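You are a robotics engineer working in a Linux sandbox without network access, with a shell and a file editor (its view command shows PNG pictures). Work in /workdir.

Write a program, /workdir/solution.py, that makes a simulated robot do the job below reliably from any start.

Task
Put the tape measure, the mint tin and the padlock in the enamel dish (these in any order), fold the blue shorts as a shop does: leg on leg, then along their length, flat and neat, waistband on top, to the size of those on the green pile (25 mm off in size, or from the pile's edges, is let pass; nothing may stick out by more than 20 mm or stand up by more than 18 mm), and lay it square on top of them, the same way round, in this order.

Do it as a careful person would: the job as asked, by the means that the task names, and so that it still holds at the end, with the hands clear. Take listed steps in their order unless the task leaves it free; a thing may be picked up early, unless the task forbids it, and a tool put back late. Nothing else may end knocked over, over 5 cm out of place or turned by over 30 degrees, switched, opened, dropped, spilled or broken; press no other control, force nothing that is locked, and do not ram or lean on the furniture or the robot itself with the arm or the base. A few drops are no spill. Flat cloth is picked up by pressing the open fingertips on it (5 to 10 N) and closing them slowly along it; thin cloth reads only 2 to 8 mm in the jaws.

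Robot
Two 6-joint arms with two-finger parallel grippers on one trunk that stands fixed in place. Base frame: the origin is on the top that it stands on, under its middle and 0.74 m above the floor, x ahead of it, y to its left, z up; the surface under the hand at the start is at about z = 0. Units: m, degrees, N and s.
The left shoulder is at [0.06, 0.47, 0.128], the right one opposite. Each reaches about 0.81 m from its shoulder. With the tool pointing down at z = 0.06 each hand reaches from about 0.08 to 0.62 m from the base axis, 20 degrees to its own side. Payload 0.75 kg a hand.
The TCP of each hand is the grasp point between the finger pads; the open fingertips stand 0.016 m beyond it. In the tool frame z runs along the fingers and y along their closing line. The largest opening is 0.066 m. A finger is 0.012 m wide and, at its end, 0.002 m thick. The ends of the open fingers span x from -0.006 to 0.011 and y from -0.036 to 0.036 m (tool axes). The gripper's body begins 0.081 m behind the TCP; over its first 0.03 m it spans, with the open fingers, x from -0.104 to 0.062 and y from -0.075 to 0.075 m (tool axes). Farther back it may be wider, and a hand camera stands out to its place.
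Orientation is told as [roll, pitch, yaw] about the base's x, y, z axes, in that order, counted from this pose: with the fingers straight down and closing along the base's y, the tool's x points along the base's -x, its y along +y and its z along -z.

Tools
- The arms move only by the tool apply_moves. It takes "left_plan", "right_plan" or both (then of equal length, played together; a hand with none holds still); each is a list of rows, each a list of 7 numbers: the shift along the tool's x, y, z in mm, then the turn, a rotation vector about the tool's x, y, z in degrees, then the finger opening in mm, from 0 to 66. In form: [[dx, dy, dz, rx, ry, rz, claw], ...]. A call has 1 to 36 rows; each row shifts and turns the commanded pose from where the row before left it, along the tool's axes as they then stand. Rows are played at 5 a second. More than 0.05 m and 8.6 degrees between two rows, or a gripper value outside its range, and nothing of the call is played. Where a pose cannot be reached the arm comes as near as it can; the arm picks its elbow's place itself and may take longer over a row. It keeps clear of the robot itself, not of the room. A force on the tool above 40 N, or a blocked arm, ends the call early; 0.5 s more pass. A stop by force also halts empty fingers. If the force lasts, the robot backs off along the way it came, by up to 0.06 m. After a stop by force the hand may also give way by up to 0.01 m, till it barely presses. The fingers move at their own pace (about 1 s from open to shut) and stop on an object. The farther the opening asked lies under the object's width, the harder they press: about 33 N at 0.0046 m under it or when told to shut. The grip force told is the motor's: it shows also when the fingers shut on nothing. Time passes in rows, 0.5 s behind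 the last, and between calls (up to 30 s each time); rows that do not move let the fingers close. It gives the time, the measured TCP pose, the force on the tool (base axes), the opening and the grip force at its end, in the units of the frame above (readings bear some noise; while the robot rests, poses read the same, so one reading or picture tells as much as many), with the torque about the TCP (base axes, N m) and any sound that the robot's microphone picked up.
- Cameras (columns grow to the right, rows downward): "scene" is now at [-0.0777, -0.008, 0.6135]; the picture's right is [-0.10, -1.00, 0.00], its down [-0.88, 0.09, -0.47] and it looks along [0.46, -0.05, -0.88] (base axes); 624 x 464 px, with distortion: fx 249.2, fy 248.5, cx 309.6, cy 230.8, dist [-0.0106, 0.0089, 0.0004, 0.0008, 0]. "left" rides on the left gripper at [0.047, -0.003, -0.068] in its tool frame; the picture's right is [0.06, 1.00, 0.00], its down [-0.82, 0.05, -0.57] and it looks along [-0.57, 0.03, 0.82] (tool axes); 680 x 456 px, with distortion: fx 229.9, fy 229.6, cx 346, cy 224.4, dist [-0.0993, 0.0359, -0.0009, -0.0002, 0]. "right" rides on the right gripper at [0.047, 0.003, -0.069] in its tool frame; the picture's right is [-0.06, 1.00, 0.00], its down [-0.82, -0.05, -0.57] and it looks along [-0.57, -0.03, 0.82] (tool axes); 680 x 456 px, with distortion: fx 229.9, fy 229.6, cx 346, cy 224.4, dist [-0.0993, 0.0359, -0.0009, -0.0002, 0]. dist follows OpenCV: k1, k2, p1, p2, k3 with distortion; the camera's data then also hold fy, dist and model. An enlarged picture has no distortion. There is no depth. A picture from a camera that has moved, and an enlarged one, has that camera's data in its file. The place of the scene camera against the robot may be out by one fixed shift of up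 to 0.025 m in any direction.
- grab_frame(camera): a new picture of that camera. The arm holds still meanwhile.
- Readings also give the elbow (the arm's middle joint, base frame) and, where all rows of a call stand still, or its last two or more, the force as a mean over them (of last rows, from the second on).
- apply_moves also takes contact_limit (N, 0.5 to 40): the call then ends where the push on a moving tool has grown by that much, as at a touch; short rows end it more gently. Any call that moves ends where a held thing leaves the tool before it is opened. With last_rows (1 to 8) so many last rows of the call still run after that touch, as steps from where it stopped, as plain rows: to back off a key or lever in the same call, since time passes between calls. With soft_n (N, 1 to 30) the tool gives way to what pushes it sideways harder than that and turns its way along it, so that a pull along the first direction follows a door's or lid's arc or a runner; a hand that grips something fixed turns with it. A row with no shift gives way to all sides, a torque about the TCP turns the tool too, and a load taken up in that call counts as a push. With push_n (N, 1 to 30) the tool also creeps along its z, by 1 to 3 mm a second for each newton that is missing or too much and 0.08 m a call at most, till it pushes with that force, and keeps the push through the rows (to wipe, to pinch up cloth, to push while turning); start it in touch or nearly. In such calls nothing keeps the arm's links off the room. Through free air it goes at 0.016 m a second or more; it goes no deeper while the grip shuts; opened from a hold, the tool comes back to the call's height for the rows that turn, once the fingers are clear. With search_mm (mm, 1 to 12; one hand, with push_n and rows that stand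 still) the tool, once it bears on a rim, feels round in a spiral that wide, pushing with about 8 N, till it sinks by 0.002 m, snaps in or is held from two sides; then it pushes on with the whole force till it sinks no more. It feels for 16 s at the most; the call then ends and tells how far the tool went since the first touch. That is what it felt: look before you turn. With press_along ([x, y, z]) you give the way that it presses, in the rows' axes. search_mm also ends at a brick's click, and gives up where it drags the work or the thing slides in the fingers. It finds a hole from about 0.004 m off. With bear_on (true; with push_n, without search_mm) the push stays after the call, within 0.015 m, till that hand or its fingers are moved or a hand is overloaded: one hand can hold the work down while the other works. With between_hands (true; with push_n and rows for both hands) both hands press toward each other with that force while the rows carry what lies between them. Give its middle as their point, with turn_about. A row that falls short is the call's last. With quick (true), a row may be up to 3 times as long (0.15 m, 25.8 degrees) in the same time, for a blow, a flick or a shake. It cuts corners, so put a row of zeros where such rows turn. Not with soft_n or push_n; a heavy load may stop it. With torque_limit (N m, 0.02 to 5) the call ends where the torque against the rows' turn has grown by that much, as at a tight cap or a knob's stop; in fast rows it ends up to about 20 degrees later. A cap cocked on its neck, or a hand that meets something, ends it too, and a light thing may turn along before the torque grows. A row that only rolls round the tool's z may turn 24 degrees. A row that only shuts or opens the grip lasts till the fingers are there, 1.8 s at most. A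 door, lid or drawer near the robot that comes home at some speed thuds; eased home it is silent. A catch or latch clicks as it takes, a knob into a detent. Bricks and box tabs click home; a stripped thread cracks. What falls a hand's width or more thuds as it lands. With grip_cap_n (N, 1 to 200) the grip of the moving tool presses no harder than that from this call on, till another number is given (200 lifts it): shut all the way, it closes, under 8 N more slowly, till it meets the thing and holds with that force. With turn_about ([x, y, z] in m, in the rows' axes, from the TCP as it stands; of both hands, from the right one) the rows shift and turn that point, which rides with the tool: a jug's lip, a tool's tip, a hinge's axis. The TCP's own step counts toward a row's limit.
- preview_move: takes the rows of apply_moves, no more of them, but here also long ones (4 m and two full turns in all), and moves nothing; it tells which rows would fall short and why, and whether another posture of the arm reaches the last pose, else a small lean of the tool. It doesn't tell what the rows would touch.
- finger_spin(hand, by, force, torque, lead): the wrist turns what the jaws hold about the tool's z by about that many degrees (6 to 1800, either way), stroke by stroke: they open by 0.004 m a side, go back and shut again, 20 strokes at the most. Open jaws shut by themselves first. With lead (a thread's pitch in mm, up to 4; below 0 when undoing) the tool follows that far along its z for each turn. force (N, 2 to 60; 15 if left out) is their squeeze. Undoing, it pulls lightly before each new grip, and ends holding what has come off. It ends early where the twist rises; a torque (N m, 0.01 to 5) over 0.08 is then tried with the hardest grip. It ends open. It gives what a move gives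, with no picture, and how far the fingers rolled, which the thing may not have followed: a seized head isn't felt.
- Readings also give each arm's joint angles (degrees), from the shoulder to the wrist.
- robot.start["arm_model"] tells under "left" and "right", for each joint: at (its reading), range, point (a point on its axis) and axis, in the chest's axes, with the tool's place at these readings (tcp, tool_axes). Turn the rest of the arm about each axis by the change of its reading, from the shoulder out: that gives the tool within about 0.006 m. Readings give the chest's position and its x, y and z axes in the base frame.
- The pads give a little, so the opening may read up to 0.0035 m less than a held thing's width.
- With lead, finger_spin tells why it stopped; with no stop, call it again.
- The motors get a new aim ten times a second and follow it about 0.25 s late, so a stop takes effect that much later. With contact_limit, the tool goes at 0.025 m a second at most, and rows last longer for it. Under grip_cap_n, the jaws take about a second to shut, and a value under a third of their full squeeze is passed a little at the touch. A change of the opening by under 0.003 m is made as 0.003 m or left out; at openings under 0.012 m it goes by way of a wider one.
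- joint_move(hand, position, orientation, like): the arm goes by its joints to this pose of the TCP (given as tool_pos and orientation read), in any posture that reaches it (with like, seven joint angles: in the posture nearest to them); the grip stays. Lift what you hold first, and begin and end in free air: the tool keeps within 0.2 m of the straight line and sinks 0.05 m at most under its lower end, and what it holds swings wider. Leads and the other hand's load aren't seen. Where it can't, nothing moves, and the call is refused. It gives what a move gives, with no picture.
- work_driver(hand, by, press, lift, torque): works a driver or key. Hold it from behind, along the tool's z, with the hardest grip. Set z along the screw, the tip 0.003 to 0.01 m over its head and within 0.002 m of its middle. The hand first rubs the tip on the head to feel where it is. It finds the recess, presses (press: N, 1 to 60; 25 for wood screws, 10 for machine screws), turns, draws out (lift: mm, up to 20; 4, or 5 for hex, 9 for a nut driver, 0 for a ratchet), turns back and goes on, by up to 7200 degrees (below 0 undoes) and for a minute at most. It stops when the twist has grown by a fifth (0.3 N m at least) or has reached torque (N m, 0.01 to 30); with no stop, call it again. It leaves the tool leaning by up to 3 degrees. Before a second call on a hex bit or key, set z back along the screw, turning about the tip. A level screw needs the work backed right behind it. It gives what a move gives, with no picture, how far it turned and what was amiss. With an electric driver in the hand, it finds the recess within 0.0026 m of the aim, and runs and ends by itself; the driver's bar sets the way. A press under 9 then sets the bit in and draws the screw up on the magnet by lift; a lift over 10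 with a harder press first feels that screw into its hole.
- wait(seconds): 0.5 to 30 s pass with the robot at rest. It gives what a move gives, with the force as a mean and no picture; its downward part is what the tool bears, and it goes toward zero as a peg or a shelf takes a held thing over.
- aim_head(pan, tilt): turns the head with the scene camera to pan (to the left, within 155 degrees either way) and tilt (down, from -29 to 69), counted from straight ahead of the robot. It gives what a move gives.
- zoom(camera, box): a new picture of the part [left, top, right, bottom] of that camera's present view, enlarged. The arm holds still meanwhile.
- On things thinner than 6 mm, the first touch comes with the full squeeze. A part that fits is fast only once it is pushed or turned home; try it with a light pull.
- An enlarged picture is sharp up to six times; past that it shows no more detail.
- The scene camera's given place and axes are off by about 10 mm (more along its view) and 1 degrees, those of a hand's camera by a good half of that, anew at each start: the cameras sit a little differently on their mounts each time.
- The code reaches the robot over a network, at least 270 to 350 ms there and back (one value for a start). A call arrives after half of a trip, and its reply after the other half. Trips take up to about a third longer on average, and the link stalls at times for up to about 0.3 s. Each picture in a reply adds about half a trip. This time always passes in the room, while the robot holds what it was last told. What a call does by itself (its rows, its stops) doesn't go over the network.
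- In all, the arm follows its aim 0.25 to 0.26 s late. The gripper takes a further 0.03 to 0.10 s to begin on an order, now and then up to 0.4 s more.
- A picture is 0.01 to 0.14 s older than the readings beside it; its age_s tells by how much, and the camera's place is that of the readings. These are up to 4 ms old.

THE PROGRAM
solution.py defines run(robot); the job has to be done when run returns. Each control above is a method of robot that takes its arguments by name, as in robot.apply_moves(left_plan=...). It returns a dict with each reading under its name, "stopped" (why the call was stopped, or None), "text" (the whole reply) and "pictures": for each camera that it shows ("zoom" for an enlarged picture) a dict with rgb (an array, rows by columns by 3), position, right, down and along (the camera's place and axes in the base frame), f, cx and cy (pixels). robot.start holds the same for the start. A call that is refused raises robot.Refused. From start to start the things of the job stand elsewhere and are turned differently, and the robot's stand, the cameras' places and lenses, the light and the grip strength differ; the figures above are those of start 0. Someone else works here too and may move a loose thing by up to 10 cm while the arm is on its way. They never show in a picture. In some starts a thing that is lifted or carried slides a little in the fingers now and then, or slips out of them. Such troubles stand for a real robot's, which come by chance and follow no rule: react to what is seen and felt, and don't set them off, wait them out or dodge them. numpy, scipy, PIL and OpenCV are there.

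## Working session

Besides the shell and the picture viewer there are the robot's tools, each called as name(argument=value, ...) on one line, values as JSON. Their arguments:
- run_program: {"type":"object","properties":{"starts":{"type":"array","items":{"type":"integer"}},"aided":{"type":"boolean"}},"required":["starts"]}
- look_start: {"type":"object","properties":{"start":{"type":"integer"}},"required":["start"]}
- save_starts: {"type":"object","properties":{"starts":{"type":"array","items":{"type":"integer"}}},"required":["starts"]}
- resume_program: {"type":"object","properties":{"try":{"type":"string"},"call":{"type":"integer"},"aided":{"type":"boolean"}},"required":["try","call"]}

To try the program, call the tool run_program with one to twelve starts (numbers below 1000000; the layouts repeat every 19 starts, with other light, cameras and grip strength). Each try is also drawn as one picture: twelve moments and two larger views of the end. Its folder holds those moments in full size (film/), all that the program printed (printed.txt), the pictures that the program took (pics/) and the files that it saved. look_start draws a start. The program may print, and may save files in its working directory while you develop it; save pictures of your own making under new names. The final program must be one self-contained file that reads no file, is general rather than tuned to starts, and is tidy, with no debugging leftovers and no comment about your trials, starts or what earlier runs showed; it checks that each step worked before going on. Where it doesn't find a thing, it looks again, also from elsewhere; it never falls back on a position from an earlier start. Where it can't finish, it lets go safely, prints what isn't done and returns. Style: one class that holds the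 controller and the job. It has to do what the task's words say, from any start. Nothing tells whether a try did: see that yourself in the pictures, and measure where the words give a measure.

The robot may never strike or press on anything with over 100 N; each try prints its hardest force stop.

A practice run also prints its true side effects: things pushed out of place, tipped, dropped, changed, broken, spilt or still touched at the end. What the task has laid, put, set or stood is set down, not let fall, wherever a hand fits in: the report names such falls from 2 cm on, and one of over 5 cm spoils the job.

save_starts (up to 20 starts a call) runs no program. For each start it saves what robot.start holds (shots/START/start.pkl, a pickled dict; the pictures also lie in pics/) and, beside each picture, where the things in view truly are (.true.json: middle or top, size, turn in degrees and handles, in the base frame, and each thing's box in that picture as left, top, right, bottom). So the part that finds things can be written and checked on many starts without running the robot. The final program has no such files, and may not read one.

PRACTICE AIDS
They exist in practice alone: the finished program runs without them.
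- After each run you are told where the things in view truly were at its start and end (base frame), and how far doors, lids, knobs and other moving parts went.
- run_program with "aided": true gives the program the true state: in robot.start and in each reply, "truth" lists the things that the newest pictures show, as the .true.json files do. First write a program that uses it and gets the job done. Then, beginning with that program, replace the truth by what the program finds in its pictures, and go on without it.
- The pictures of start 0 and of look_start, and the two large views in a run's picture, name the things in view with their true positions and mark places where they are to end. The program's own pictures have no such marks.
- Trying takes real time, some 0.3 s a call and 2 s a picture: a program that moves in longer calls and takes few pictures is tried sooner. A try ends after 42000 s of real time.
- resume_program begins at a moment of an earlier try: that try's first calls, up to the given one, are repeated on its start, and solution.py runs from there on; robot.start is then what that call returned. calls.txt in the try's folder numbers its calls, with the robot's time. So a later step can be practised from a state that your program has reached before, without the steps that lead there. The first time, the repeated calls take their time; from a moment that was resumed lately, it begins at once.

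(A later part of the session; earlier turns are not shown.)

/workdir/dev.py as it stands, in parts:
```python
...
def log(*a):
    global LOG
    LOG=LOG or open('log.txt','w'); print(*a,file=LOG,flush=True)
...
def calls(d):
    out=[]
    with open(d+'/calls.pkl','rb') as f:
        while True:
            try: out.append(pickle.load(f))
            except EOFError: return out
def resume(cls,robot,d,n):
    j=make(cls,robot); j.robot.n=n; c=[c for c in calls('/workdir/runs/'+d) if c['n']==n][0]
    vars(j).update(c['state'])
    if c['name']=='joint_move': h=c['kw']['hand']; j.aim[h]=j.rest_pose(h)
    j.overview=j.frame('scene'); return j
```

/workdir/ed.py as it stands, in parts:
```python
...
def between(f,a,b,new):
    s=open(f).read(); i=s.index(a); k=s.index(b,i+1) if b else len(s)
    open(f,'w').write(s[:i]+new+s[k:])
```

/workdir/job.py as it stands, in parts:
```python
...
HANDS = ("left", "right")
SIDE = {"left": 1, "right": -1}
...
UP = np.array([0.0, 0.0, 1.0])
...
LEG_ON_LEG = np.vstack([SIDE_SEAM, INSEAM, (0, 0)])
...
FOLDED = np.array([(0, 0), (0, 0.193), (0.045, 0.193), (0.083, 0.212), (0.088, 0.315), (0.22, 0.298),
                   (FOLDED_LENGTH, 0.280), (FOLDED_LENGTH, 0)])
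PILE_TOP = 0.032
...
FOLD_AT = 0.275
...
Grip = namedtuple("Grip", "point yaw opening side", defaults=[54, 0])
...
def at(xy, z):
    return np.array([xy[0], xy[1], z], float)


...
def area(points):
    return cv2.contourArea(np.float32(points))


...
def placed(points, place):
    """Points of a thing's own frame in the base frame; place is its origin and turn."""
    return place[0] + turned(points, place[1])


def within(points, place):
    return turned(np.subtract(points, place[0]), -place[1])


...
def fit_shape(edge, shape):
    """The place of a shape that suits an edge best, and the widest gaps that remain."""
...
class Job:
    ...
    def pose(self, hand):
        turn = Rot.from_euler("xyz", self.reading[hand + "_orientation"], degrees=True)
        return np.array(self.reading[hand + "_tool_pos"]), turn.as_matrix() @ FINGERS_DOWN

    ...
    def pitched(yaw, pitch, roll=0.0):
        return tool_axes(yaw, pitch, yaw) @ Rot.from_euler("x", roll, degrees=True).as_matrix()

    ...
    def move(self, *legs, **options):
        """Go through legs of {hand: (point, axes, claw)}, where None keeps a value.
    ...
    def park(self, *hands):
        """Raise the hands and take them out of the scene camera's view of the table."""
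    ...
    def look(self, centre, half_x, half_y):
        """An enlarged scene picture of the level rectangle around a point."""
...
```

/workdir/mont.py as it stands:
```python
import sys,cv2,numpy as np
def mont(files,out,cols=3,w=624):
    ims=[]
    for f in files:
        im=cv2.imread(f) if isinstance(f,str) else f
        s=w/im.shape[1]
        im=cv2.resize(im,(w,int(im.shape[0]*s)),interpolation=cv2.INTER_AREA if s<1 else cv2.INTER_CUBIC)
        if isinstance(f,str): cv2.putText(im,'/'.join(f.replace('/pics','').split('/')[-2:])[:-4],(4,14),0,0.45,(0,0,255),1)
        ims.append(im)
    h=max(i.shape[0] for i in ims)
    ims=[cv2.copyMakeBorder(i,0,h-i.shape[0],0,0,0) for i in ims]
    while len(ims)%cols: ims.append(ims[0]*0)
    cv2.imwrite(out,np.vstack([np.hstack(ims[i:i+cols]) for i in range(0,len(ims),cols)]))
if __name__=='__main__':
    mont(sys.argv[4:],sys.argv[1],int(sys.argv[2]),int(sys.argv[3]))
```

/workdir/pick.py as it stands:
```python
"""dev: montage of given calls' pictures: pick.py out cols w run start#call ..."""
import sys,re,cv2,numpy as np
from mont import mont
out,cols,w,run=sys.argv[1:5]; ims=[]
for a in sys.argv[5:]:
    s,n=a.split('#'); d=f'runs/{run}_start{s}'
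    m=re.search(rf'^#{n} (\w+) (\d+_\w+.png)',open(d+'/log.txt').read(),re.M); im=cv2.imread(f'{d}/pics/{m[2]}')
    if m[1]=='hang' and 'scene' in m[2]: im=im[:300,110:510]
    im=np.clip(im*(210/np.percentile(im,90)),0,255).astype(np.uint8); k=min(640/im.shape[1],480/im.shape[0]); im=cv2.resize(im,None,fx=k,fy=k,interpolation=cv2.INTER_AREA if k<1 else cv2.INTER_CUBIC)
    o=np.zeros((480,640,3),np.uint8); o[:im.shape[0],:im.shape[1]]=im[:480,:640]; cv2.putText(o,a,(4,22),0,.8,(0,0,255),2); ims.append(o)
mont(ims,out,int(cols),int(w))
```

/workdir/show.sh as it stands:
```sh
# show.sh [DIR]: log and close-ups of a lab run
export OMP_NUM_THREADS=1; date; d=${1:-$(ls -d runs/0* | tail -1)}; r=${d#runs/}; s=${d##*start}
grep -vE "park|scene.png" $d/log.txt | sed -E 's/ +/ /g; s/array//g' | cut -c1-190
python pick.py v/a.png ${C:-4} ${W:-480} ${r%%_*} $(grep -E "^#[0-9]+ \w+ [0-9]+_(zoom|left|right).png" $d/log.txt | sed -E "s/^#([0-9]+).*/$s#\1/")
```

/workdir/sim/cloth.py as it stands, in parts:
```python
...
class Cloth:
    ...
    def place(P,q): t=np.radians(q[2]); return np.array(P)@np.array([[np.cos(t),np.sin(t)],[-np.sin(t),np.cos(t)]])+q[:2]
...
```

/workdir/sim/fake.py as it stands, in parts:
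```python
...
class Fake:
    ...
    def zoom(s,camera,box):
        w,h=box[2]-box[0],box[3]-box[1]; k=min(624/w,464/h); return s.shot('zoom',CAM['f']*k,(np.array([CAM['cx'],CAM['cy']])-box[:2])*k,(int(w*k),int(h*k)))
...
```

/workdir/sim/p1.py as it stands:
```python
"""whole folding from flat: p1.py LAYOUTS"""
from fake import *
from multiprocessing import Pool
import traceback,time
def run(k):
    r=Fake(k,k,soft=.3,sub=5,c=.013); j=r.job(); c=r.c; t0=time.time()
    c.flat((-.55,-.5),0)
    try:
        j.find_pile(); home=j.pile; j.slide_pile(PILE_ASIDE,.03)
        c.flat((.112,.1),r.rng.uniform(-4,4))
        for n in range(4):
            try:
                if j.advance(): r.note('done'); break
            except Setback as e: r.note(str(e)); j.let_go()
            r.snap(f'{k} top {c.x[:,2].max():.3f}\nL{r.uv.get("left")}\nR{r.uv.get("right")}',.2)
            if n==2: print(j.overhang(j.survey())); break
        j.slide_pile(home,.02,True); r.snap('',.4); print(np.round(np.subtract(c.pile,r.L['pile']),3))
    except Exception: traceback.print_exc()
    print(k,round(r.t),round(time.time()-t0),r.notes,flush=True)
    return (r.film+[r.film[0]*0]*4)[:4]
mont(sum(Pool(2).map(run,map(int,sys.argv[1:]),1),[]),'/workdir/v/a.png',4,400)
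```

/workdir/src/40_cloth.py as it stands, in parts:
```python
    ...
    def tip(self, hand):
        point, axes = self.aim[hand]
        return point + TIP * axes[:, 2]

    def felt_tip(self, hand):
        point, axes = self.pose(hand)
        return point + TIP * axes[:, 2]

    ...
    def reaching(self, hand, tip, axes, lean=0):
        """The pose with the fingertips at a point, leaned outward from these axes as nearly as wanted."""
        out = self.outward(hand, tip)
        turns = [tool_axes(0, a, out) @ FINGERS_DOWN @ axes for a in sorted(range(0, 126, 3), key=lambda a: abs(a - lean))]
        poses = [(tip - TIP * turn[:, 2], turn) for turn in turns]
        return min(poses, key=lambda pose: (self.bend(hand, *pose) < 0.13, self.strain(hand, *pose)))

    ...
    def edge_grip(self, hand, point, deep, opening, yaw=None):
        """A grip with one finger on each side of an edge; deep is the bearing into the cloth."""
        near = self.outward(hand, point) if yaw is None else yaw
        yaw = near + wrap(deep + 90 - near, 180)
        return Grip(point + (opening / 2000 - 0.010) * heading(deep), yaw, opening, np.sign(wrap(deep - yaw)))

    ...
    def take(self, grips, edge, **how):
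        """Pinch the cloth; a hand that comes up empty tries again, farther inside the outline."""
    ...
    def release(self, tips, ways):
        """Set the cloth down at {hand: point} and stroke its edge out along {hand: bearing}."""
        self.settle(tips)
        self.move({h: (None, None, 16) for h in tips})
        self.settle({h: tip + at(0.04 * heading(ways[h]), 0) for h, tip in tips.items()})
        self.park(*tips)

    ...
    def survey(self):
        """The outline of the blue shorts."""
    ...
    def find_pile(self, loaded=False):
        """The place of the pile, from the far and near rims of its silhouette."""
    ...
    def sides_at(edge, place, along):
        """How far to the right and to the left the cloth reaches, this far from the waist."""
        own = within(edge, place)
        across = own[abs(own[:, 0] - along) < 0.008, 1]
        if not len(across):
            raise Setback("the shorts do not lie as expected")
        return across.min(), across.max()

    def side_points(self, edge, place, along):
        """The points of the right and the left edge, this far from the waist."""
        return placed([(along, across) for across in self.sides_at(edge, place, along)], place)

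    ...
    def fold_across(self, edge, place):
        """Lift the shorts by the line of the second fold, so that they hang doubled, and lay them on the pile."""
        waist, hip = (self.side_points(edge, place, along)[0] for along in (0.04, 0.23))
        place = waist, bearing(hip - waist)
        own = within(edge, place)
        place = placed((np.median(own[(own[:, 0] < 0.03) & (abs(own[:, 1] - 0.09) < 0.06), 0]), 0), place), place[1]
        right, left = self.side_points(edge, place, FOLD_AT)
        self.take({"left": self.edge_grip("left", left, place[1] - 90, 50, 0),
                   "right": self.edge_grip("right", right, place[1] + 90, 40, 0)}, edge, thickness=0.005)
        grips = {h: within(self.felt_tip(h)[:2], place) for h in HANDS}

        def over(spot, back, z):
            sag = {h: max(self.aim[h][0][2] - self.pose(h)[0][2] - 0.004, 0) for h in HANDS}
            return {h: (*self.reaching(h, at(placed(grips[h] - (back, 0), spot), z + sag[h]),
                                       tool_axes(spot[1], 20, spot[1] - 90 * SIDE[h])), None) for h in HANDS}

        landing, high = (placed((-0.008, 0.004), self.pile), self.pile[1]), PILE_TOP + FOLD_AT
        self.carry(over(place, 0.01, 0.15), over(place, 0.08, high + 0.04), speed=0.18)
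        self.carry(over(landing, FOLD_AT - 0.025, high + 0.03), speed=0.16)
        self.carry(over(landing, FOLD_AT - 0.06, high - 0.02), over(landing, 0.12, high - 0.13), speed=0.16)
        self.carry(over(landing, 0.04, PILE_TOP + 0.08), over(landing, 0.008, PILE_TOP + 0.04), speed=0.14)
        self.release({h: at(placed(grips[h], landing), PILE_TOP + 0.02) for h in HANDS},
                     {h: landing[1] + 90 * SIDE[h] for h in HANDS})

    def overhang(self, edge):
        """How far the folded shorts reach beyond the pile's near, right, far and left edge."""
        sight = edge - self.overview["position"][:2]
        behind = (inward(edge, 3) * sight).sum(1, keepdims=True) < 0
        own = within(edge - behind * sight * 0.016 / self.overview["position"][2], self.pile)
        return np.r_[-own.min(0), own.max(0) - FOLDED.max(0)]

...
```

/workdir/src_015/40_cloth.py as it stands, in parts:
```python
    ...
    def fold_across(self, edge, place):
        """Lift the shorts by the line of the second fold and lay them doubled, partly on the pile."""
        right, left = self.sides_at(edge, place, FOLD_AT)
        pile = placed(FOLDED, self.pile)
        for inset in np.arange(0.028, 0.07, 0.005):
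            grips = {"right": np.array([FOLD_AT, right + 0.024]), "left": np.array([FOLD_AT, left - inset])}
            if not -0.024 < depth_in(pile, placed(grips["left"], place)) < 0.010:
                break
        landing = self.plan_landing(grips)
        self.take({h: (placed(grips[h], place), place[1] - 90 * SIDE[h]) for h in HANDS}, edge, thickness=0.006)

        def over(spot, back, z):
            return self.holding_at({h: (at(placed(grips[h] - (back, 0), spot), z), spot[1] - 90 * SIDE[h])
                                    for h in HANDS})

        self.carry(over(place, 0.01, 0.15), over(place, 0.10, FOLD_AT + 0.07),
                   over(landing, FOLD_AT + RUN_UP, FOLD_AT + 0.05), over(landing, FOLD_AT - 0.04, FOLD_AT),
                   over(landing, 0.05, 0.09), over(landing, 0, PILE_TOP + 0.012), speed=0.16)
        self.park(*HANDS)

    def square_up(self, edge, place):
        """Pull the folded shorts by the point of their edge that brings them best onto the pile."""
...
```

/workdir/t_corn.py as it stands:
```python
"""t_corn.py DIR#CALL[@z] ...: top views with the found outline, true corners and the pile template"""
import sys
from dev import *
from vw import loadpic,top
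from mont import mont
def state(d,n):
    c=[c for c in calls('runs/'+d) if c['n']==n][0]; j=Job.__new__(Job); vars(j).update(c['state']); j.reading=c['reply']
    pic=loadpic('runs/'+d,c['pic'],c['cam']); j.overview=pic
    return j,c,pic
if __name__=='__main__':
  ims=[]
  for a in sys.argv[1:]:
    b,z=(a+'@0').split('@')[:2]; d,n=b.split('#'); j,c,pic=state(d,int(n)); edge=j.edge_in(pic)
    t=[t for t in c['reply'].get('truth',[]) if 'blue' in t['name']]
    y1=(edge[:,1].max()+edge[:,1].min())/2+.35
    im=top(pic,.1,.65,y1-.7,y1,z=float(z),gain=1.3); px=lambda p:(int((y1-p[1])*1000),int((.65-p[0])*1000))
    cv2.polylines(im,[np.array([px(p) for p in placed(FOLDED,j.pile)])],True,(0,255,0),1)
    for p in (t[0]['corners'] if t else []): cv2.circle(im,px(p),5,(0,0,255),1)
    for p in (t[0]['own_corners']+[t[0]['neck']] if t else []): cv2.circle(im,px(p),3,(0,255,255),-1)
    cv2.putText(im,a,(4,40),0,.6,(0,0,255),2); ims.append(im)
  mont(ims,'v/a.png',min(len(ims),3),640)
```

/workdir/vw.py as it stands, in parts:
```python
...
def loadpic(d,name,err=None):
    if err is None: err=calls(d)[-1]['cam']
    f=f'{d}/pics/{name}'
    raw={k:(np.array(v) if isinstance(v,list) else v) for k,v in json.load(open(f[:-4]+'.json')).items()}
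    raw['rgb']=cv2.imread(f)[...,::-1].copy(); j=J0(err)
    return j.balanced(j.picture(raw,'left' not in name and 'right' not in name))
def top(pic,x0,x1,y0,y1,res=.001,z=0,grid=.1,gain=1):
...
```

View /workdir/v/a.png

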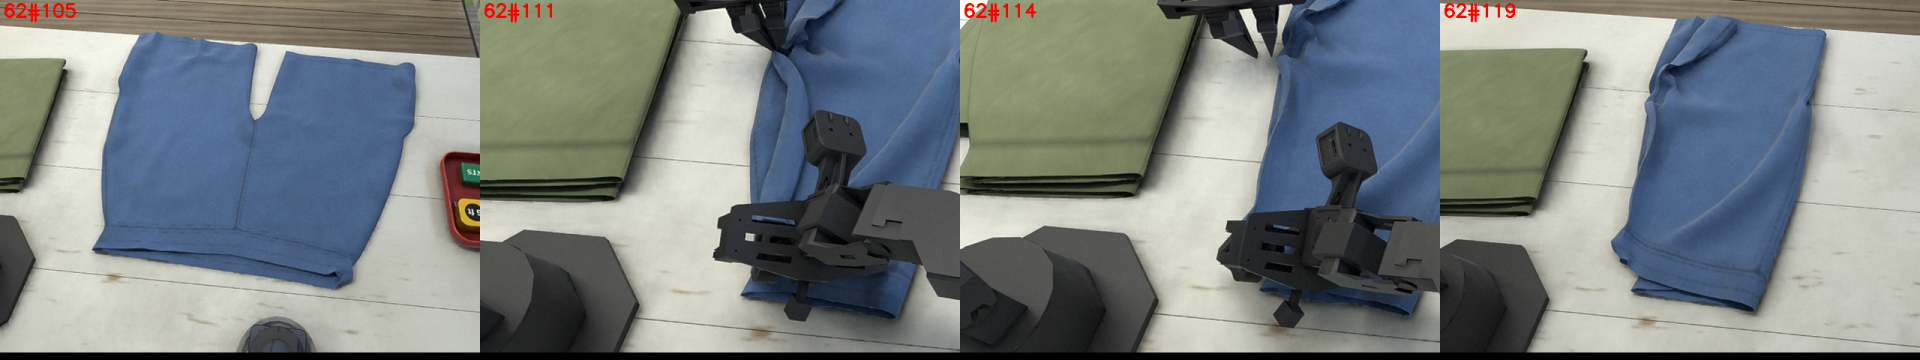

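```bash
cd /workdir && export OMP_NUM_THREADS=1 && cat runs/022_start62/solution.py | head -40; C=4 sh show.sh runs/022_start62 | cut -c1-170; grep -h pinch runs/024_start62/log.txt runs/020_start62/log.txt runs/021_start62/log.txt | cut -c1-150
```

```text
import sys; sys.path.insert(0,'/workdir')
from dev import *
class Dev(Job):
    def carry(s,*a,**k):
        try: super().carry(*a,**k)
        finally: m=s.tip('left'); s.look(m-(0,0,m[2]/2),.25,.28)
    def lab(s):
        edge=s.survey(); place,m=fit_shape(edge,LEG_ON_LEG)
        right,left=s.side_points(edge,place,FOLD_AT); u=.135
        place=right-FOLD_AT*heading(place[1]),place[1]
        s.take({'left':Grip(placed((FOLD_AT,u),place),place[1]-90,56)},edge,thickness=.005)
        def over(spot,v,z): return {'left':(*s.reaching('left',at(placed((v,u),spot),z),tool_axes(spot[1]-90)),None)}
        L=FOLD_AT-.025
        s.carry(over(place,FOLD_AT-.01,.13),speed=.15)
        s.carry(over(place,FOLD_AT-.04,L+.07),speed=.15)
        s.carry(over(s.pile,.06,L+.08),over(s.pile,-.01,L+.05),speed=.15)
        s.carry(over(s.pile,.04,L+.01),over(s.pile,.14,.17),speed=.12)
        s.carry(over(s.pile,L-.04,.09),over(s.pile,L-.005,PILE_TOP+.025),speed=.12)
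        e=at(placed((L,u),s.pile),PILE_TOP+.022)
        s.release({'left':e},{'left':s.pile[1]})
        edge=s.survey(); place,m=fit_shape(edge,FOLDED); log('== fit',place,m,area(edge)/area(FOLDED))
def run(robot):
    try: resume(Dev,robot,'018_start62',117).lab()
    except Exception: log(traceback.format_exc()); print(traceback.format_exc()[-300:])
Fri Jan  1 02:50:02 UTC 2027
#120 survey 153_zoom.png ([[0.572, 0.253, 0.031], [0.596, 0.349, 0.005], [0.122, 0.266, 0.01], [0.159, 0.3, 0.017]], [0.111, 0.127, 0.021], 0.46, 0.043)
#121 227.3|23 pinch l p=[0.391 0.232 0.021] e=[ 1. 1. -0.] F=[-0.9, 0.4, 6.9] w=55.5 
#122 230.3|111 pinch l p=[0.392 0.232 0.02 ] e=[ 2. 1. -1.] F=[0.0, 0.8, 9.2] w=7.7 
#123 232.2|167 carry l p=[0.381 0.235 0.132] e=[ -1. 4. -14.] F=[0.8, 1.1, -3.4] w=4.7 
#124 carry 157_zoom.png ([[0.501, 0.255, 0.026], [0.524, 0.36, 0.011], [0.171, 0.292, 0.01], [0.211, 0.319, 0.015]], [0.142, 0.154, 0.022], 0.35, 0.142)
#125 235.1|232 carry l p=[0.353 0.237 0.326] e=[ 0. 3. -5.] F=[-3.5, 3.1, -5.0] w=4.7 
#126 carry 160_zoom.png ([[0.466, 0.283, 0.121], [0.435, 0.289, 0.104], [0.287, 0.29, 0.067], [0.306, 0.319, 0.1]], [0.244, 0.206, 0.038], 0.12, 0.335)
#127 239.7|324 carry l p=[0.189 0.557 0.312] e=[ 3. -2. 1.] F=[1.8, 0.3, 0.2] w=4.7 
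#128 carry 162_zoom.png ([[0.28, 0.644, 0.106], [0.249, 0.639, 0.088], [0.13, 0.585, 0.045], [0.128, 0.619, 0.081]], [0.166, 0.491, 0.011], 0.11, 0.32)
#129 242.9|403 carry l p=[0.33 0.576 0.187] e=[-5. 1. 1.] F=[-2.3, -1.1, -1.8] w=4.7 
#130 carry 164_zoom.png ([[0.333, 0.667, 0.037], [0.271, 0.639, 0.034], [0.153, 0.602, 0.006], [0.171, 0.64, 0.03]], [0.163, 0.476, 0.001], 0.19, 0.194)
#131 246.1|491 carry l p=[0.426 0.588 0.07 ] e=[-8. 1. -3.] F=[-4.4, -0.4, 0.4] w=5.0 
#132 carry 166_zoom.png ([[0.337, 0.667, 0.038], [0.274, 0.635, 0.034], [0.184, 0.618, 0.035], [0.213, 0.649, 0.054]], [0.164, 0.491, 0.025], 0.24, 0.102)
#133 247.8|553 settle l p=[0.439 0.587 0.069] e=[-8. 2. -3.] F=[-5.7, -1.0, 0.2] w=5.0 
#134 250.0|621 release l p=[0.438 0.587 0.069] e=[-9. 2. -4.] F=[-2.2, -0.9, -0.3] w=15.8 
#135 251.4|666 settle l p=[0.482 0.59 0.069] e=[-6. 1. -5.] F=[-4.8, -0.9, 0.1] w=15.8 
#139 survey 174_zoom.png ([[0.346, 0.667, 0.037], [0.283, 0.635, 0.034], [0.191, 0.621, 0.039], [0.245, 0.663, 0.057]], [0.176, 0.509, 0.05], 0.26, 0.119)
== fit (([0.1636, 0.5358]), -24.635473027649123) 0.0776220913132076 1.062121957666199
#143 263.3|43 pinch l p=[0.423 0.465 0.055] e=[-0.  1. -0.] F=[-0.4, 0.5, 8.9] w=65.7 
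#144 265.3|127 pinch l p=[0.423 0.458 0.053] e=[ 1.  6. -3.] F=[0.7, 2.3, 3.0] w=20.1 
#141 261.1|20 pinch l p=[0.452 0.488 0.052] e=[-2.  3. -2.] F=[-0.9, 0.4, 4.8] w=66.0 
#142 263.5|77 pinch l p=[0.453 0.471 0.051] e=[ 0. -1. -4.] F=[0.2, 1.0, 11.5] w=6.8 
#141 262.0|24 pinch l p=[0.267 0.402 0.025] e=[-1. -1.  2.] F=[-0.7, -1.1, 9.4] w=51.5 
#142 264.4|88 pinch l p=[0.272 0.394 0.021] e=[-4.  1. -2.] F=[-3.3, 2.6, 9.2] w=3.4 
#152 280.3|294 pinch l p=[0.388 0.517 0.053] e=[-1.  2. -1.] F=[1.4, 1.1, 1.3] w=51.8 
#153 282.2|342 pinch l p=[0.395 0.505 0.051] e=[-1.  1. -4.] F=[-1.9, -0.9, 12.1] w=3.7 
#163 296.7|606 pinch l p=[0.496 0.529 0.047] e=[ 6.  2. 25.] F=[2.3, 1.7, 34.2] w=53.0 
#164 298.6|679 pinch l p=[0.488 0.514 0.051] e=[ 5. -4. 28.] F=[8.9, -0.1, 6.8] w=3.7 
#174 316.2|938 pinch l p=[0.253 0.512 0.055] e=[-1.  0.  1.] F=[1.1, 0.5, 1.4] w=52.1 
#175 318.0|980 pinch l p=[0.263 0.506 0.05 ] e=[-2. -1. -5.] F=[-5.7, 0.2, 13.1] w=3.4 
```

View /workdir/v/a.png

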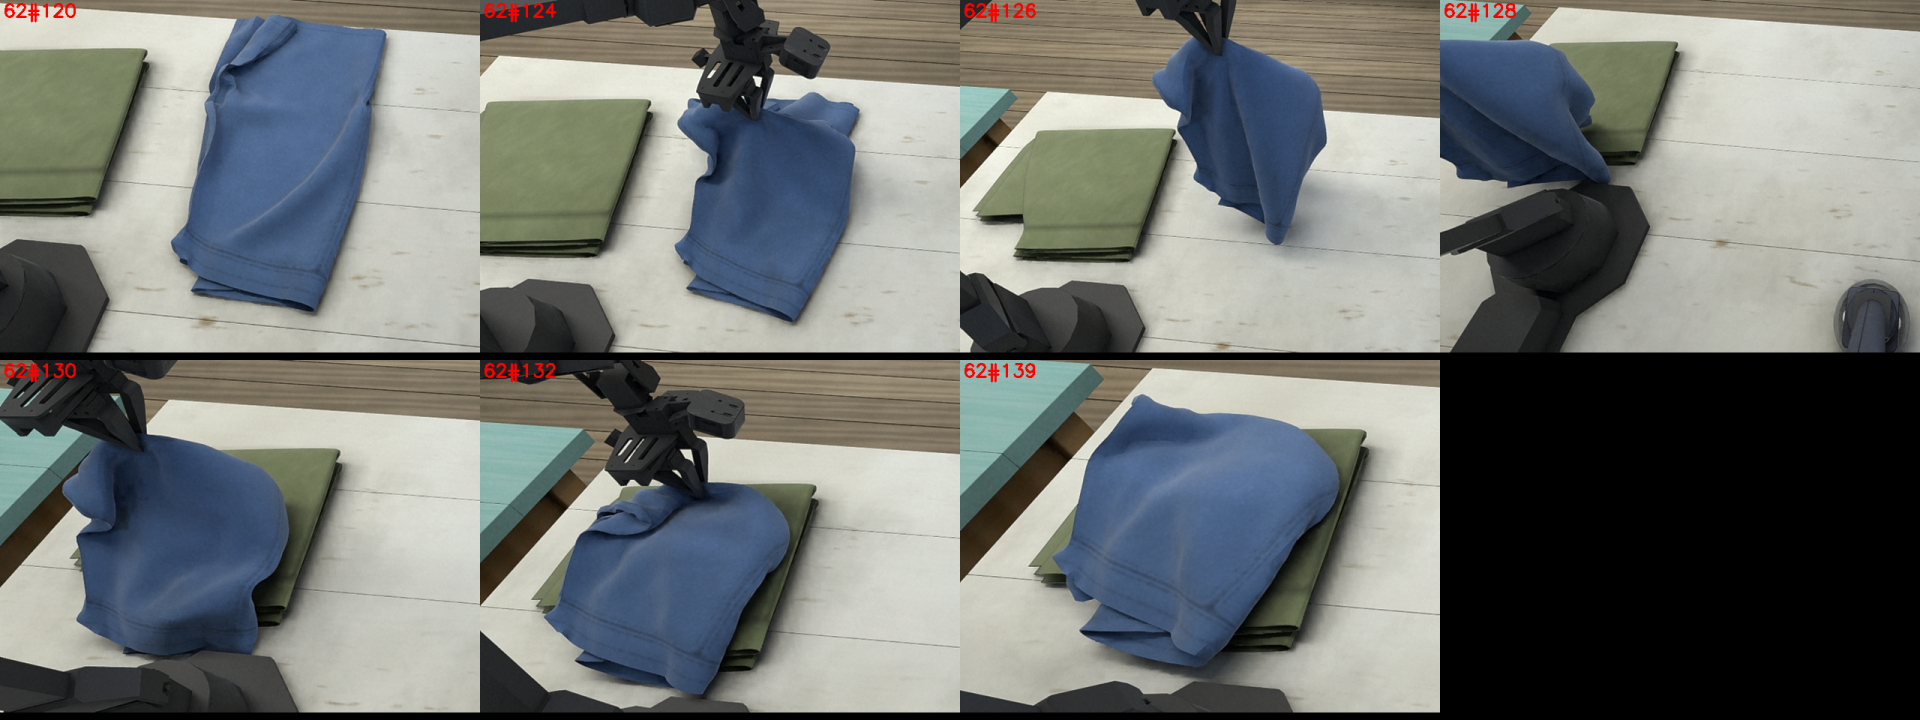

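```bash
cd /workdir && export OMP_NUM_THREADS=1 && cp -r src src_029 && python - <<'E'
from ed import *
between('src/40_cloth.py','''        right, left = self.side_points(edge, place, FOLD_AT)
        self.take({"left": self.edge_grip("left", left''','    def overhang(','''        right, left = self.sides_at(edge, place, FOLD_AT)
        grips = {"left": (FOLD_AT, left - 0.028), "right": (FOLD_AT, right + 0.018)}
        self.take({h: Grip(placed(grips[h], place), place[1] - 90 * SIDE[h], 58) for h in HANDS}, edge,
                  thickness=0.005, pitch=24)
        grips = {h: within(self.felt_tip(h)[:2], place) for h in HANDS}

        def over(spot, along, z):
            sag = {h: max(self.aim[h][0][2] - self.pose(h)[0][2] - 0.004, 0) for h in HANDS}
            return {h: (*self.reaching(h, at(placed((along, grips[h][1]), spot), z + sag[h]),
                                       self.pitched(spot[1] - 90 * SIDE[h], 24)), None) for h in HANDS}

        self.carry(over(place, FOLD_AT - 0.01, 0.15), over(place, FOLD_AT - 0.08, 0.34), speed=0.18)
        self.carry(over(self.pile, 0.01, 0.33), speed=0.16)
        for route in ([(0.01, 0.22), (0.08, 0.15)], [(0.18, 0.09), (0.24, 0.045)]):
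            self.carry(*[over(self.pile, along, PILE_TOP + z) for along, z in route], speed=0.15)
        self.release({h: at(placed((FOLD_AT - 0.02, grips[h][1]), self.pile), PILE_TOP + 0.02) for h in HANDS},
                     {h: self.pile[1] for h in HANDS})

''')
E
sh build.sh && cat > lab4.py <<'E'
import sys; sys.path.insert(0,'/workdir')
from dev import *
class Dev(Job):
    def carry(s,*a,**k):
        try: super().carry(*a,**k)
        finally:
            hs=[h for h in HANDS if h in a[0]]; m=np.mean([s.tip(h) for h in hs],0); s.look(m-(0,0,m[2]/2),.25,.28)
    def profile(s):
        P={'left':at(placed((.19,.40),s.pile),.045),'right':at(placed((.17,-.10),s.pile),.05)}
        s.move({h:(P[h]+.1*UP,s.pitched(s.pile[1]-90*SIDE[h],36),66) for h in HANDS},{h:(P[h],None,None) for h in HANDS})
        for h in HANDS: s.robot.zoom(camera=h,box=[150,20,540,280])
        s.park(*HANDS)
    def lab(s):
        edge=s.survey(); place,m=fit_shape(edge,LEG_ON_LEG); log('== fit',place,m,area(edge)/area(LEG_ON_LEG))
        s.find_pile(); log('pile',s.pile)
        s.fold_across(edge,place)
        edge=s.survey(); log('== fit',fit_shape(edge,FOLDED),s.overhang(edge))
        s.profile()
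def run(robot):
    try: resume(Dev,robot,'027_start62',135).lab()
    except Exception: log(traceback.format_exc()); print(traceback.format_exc()[-300:])
E
cp lab4.py solution.py; cd sim && timeout 560 python p1.py 5 7 2>&1 | grep -v "^ "
```

```text
Traceback (most recent call last):
job.Unfinished: the pile could not be slid to its place
[ 0.02017322 -0.00316619  0.07553652 -0.01700922]
5 199 35 ['35 right body hits ground', '75 left tip hits ground', '86 left tip hits ground', '119 taut', '142 left tip hits ground', '169 left tip hits ground', '193 left tip hits ground']
Traceback (most recent call last):
job.Unfinished: the pile could not be slid to its place
[ 0.01720136  0.0102781   0.11712705 -0.00145207]
7 209 43 ['35 right body hits ground', '74 left tip hits ground', '131 taut']
```

resume_program(try="027_start62", call=135, aided=true)

```text
start 62: the program ran to its end; ended at 312 s after 28 calls; force stops 0; side effects: line pairs was pushed out of place; picture: runs/030_start62/film.png
truly, at the start (base frame, m): tape measure middle [0.393, -0.428, 0.01], turned -7.0 degrees; pocket dish top [0.26, -0.31, 0.004], turned 90.0 degrees; mint tin middle [0.418, -0.257, 0.009], turned 69.0 degrees; padlock middle [0.484, -0.143, 0.008], turned 164.0 degrees; blue shorts middle [0.337, 0.089, 0.029], its own corners (two of the hem, then the upper outer ends) [[0.417, 0.039, 0.008], [0.41, 0.156, 0.001], [0.26, 0.098, 0.002], [0.379, -0.001, 0.005]], the middle of its top edge [0.273, -0.007, 0.002], 20% lying open; folded green shorts middle [0.335, 0.604, 0.024], turned 98.0 degrees; folded green shorts middle [0.34, 0.613, 0.008], turned 95.0 degrees; enamel dish middle [0.26, -0.31, 0.013], turned 90.0 degrees
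truly, at the end (base frame, m): tape measure middle [0.229, -0.283, 0.014], turned 90.0 degrees; pocket dish top [0.26, -0.31, 0.004], turned 90.0 degrees; mint tin middle [0.302, -0.308, 0.013], turned 87.0 degrees; padlock middle [0.232, -0.334, 0.012], turned 87.0 degrees; blue shorts middle [0.318, 0.24, 0.049], its own corners (two of the hem, then the upper outer ends) [[0.362, 0.402, 0.034], [0.281, 0.2, 0.033], [0.197, 0.175, 0.025], [0.2, 0.344, 0.039]], the middle of its top edge [0.167, 0.17, 0.056], 30% lying open; enamel dish middle [0.26, -0.31, 0.013], turned 90.0 degrees; folded green shorts middle [0.338, 0.323, 0.024], turned 80.0 degrees; folded green shorts middle [0.343, 0.325, 0.008], turned 78.0 degrees
```

```bash
cd /workdir && C=3 W=600 sh show.sh
```

```text
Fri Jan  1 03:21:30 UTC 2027
#138 survey 176_zoom.png ([[0.567, 0.017, 0.03], [0.58, 0.117, 0.004], [0.129, -0.022, 0.01], [0.161, 0.012, 0.017]], [0.137, -0.165, 0.021], 0.46, 0.044)
== fit (([ 0.1278, -0.1789]), 0.2514800698774064) 0.01910085021426276 0.9345003103740733
#139 find_pile 177_zoom.png ([[0.567, 0.017, 0.03], [0.58, 0.117, 0.004], [0.129, -0.022, 0.01], [0.161, 0.012, 0.017]], [0.137, -0.165, 0.021], 0.46, 0.044)
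pile (([0.1662, 0.1957]), -11.462125783854038)
#140 265.6|94 pinch l p=[0.413 0.08 0.022] e=[5. 3. 2.] F=[-1.3, 2.7, 9.0] w=56.4 
#140 265.6|94 pinch r p=[ 0.406 -0.166 0.018] e=[ 1. -3. -2.] F=[0.5, -0.9, 4.5] w=57.7 
#141 269.0|299 pinch l p=[0.412 0.078 0.022] e=[3. 1. 2.] F=[0.0, 0.9, 9.9] w=10.9 
#141 269.0|299 pinch r p=[ 0.403 -0.161 0.017] e=[-2. 2. -3.] F=[-1.6, -0.2, 7.5] w=6.8 
#142 272.2|469 carry l p=[0.331 0.077 0.346] e=[ 1. -1. -9.] F=[-3.2, 3.9, -5.1] w=9.9 
#142 272.2|469 carry r p=[ 0.331 -0.16 0.34 ] e=[ 4. 0. -15.] F=[-0.7, 0.0, -4.0] w=4.3 
#143 carry 181_zoom.png ([[0.415, 0.057, 0.192], [0.406, -0.14, 0.03], [0.314, -0.13, 0.016], [0.288, -0.021, 0.086]], [0.277, -0.189, 0.08], 0.13, 0.361)
#144 276.4|600 carry l p=[0.225 0.442 0.348] e=[ 1. -1. -1.] F=[2.0, 0.0, 1.9] w=9.9 
#144 276.4|600 carry r p=[0.176 0.201 0.326] e=[ -1. 1. -22.] F=[-1.0, -8.1, -3.7] w=4.0 
#145 carry 184_zoom.png ([[0.311, 0.391, 0.2], [0.279, 0.197, 0.038], [0.203, 0.181, 0.02], [0.164, 0.352, 0.088]], [0.107, 0.191, 0.087], 0.14, 0.352)
#146 279.3|715 carry l p=[0.292 0.428 0.196] e=[-3. 1. -1.] F=[0.1, 0.7, 1.2] w=9.9 
#146 279.3|715 carry r p=[0.247 0.188 0.197] e=[ 0. -1. -14.] F=[-2.4, -7.7, -2.4] w=4.0 
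#147 carry 186_zoom.png ([[0.35, 0.403, 0.035], [0.281, 0.2, 0.033], [0.202, 0.175, 0.026], [0.173, 0.338, 0.002]], [0.106, 0.175, 0.007], 0.19, 0.22)
#148 282.4|929 carry l p=[0.445 0.398 0.085] e=[-7. 2. -6.] F=[-4.0, 0.5, -0.6] w=9.9 
#148 282.4|929 carry r p=[0.396 0.158 0.089] e=[ -6. 0. -10.] F=[-1.4, 0.1, 1.0] w=4.0 
#149 carry 188_zoom.png ([[0.359, 0.4, 0.033], [0.281, 0.2, 0.033], [0.199, 0.173, 0.026], [0.185, 0.338, 0.033]], [0.156, 0.165, 0.052], 0.29, 0.112)
#150 284.5|1029 settle l p=[0.466 0.394 0.066] e=[-7. 3. -7.] F=[-4.5, -0.1, 0.5] w=9.9 
#150 284.5|1029 settle r p=[0.411 0.156 0.061] e=[-12. 2. -12.] F=[-5.8, -6.3, 0.9] w=4.0 
#151 290.8|1200 release l p=[0.466 0.394 0.066] e=[-7. 3. -7.] F=[-2.3, 0.9, -0.8] w=16.4 
#151 290.8|1200 release r p=[0.42 0.152 0.06 ] e=[ -3. -2. -13.] F=[-2.2, -2.1, 0.3] w=16.1 
#152 292.3|1243 settle l p=[0.507 0.385 0.066] e=[-6. 3. -7.] F=[-5.2, 0.2, -0.4] w=16.4 
#152 292.3|1243 settle r p=[0.457 0.145 0.065] e=[ -1. -2. -10.] F=[-2.6, -2.0, 1.5] w=16.1 
#157 survey 197_zoom.png ([[0.362, 0.402, 0.034], [0.281, 0.2, 0.033], [0.197, 0.175, 0.025], [0.2, 0.344, 0.039]], [0.167, 0.17, 0.056], 0.3, 0.085)
== fit ((([0.1459, 0.1947]), -24.68693153519496), 0.048073233744195545) [ 0.0101 0.0747 0.061 -0.0628]
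#158 304.3|1317 profile l p=[0.43 0.552 0.043] e=[-2. 2. -2.] F=[0.8, 0.6, 1.2] w=66.0 
#158 304.3|1317 profile r p=[0.314 0.058 0.044] e=[ 1. -6. -7.] F=[0.6, 0.9, 1.3] w=66.0 
#159 profile 199_zoom.png ([[0.362, 0.402, 0.034], [0.281, 0.2, 0.033], [0.197, 0.175, 0.025], [0.2, 0.344, 0.039]], [0.167, 0.17, 0.056], 0.3, 0.085)
#160 profile 200_zoom.png ([[0.362, 0.402, 0.034], [0.281, 0.2, 0.033], [0.197, 0.175, 0.025], [0.2, 0.344, 0.039]], [0.167, 0.17, 0.056], 0.3, 0.085)
```

View /workdir/v/a.png

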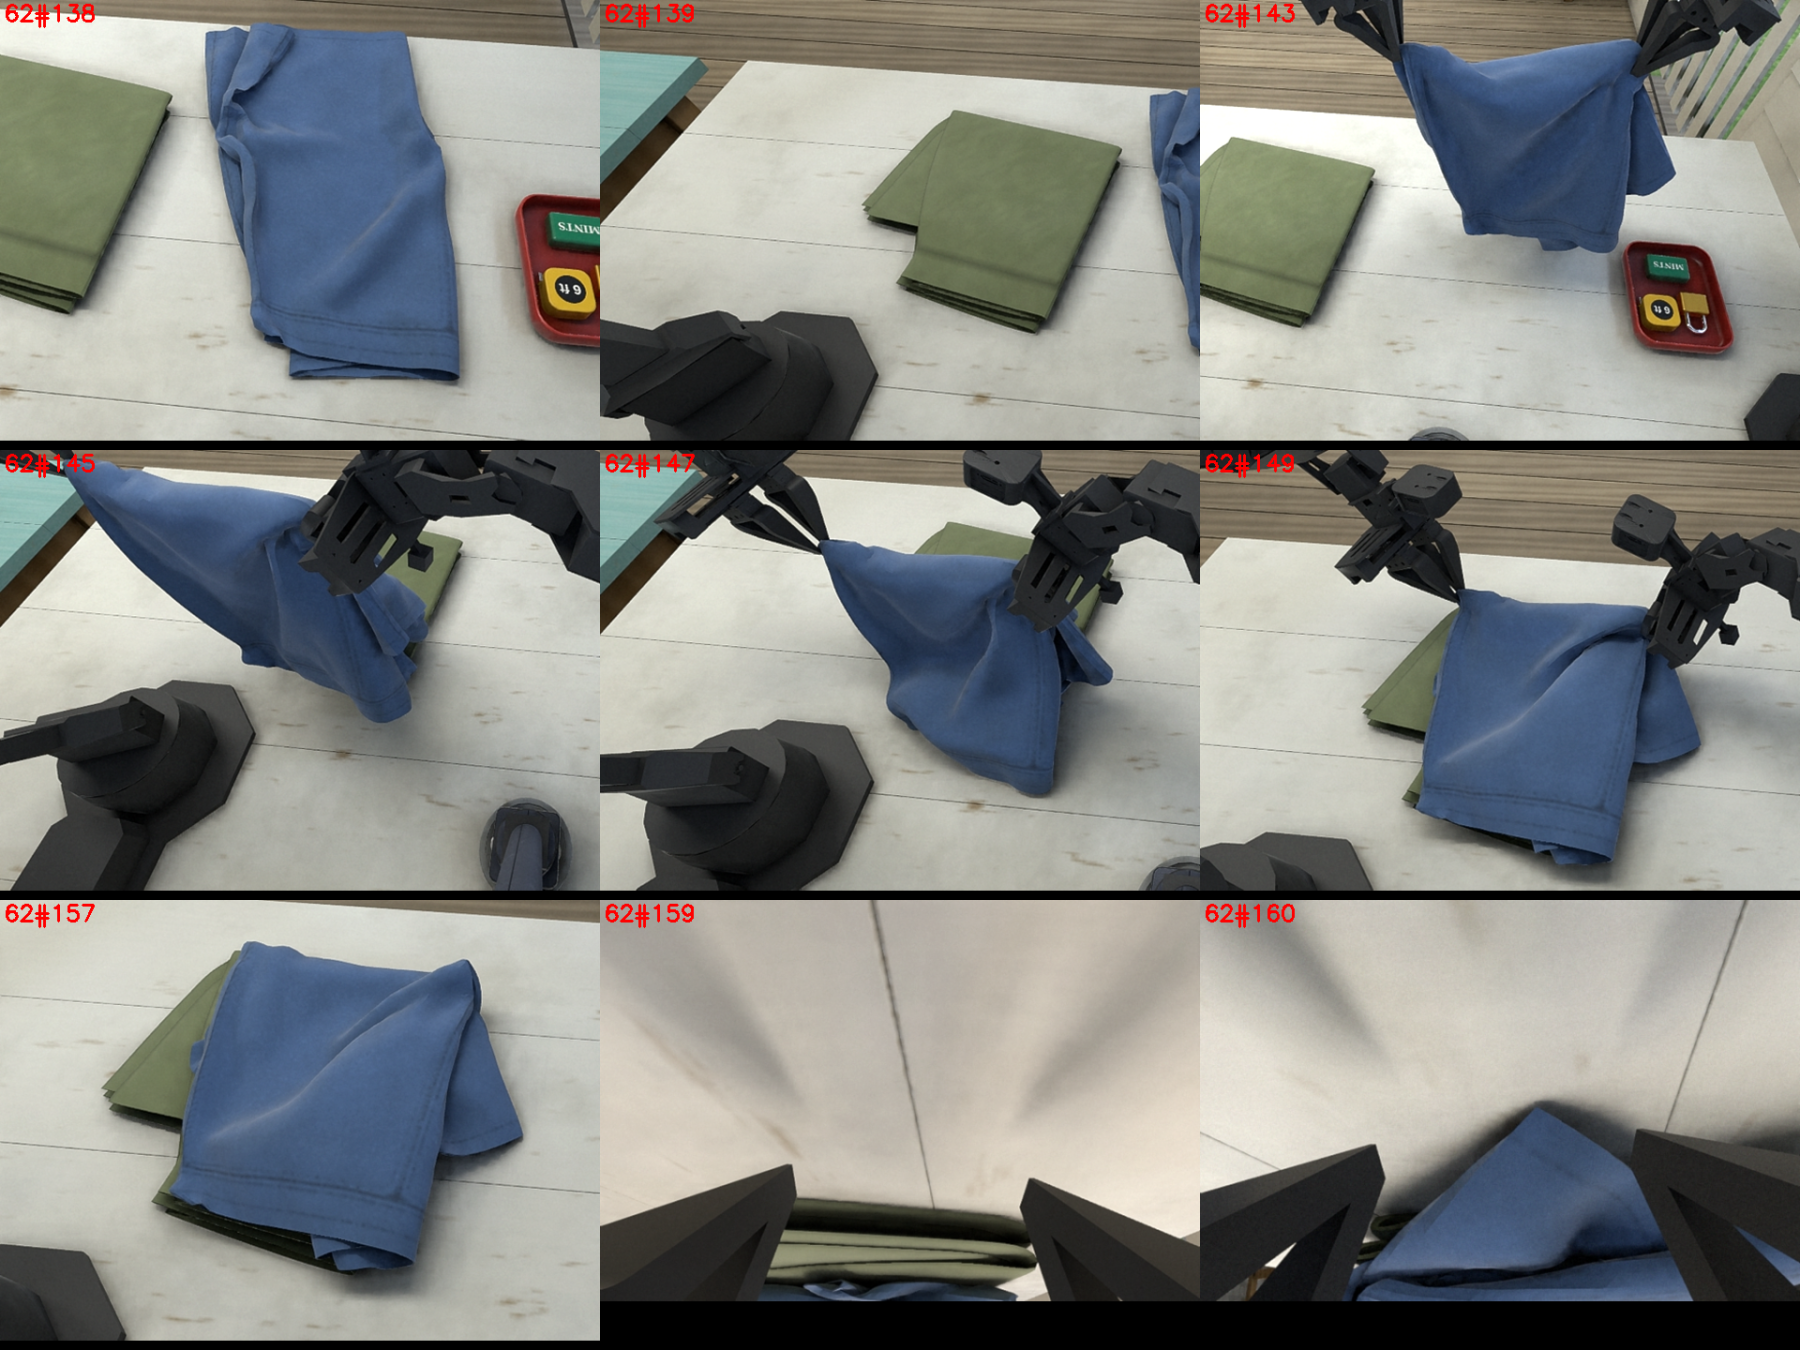

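```bash
cd /workdir && export OMP_NUM_THREADS=1
python - <<'E'
from t_corn import *
ims=[]
for s,n in [(62,102),(66,132),(58,125),(59,110),(61,101),(67,102),(71,102),(75,118),(64,115)]:
    d=f'015_start{s}'; cs=calls('runs/'+d); c=[c for c in cs if c['n']>=n and c['name']=='zoom'][0]
    pic=loadpic('runs/'+d,c['pic'],c['cam']); im=top(pic,.05,.68,-.3,.5,gain=1.3,res=.00125); cv2.putText(im,f'{s}#{c["n"]}',(40,30),0,.7,(0,0,255),2); ims.append(im)
mont(ims,'v/a.png',3,620)
E
```

```text
(no output)
```

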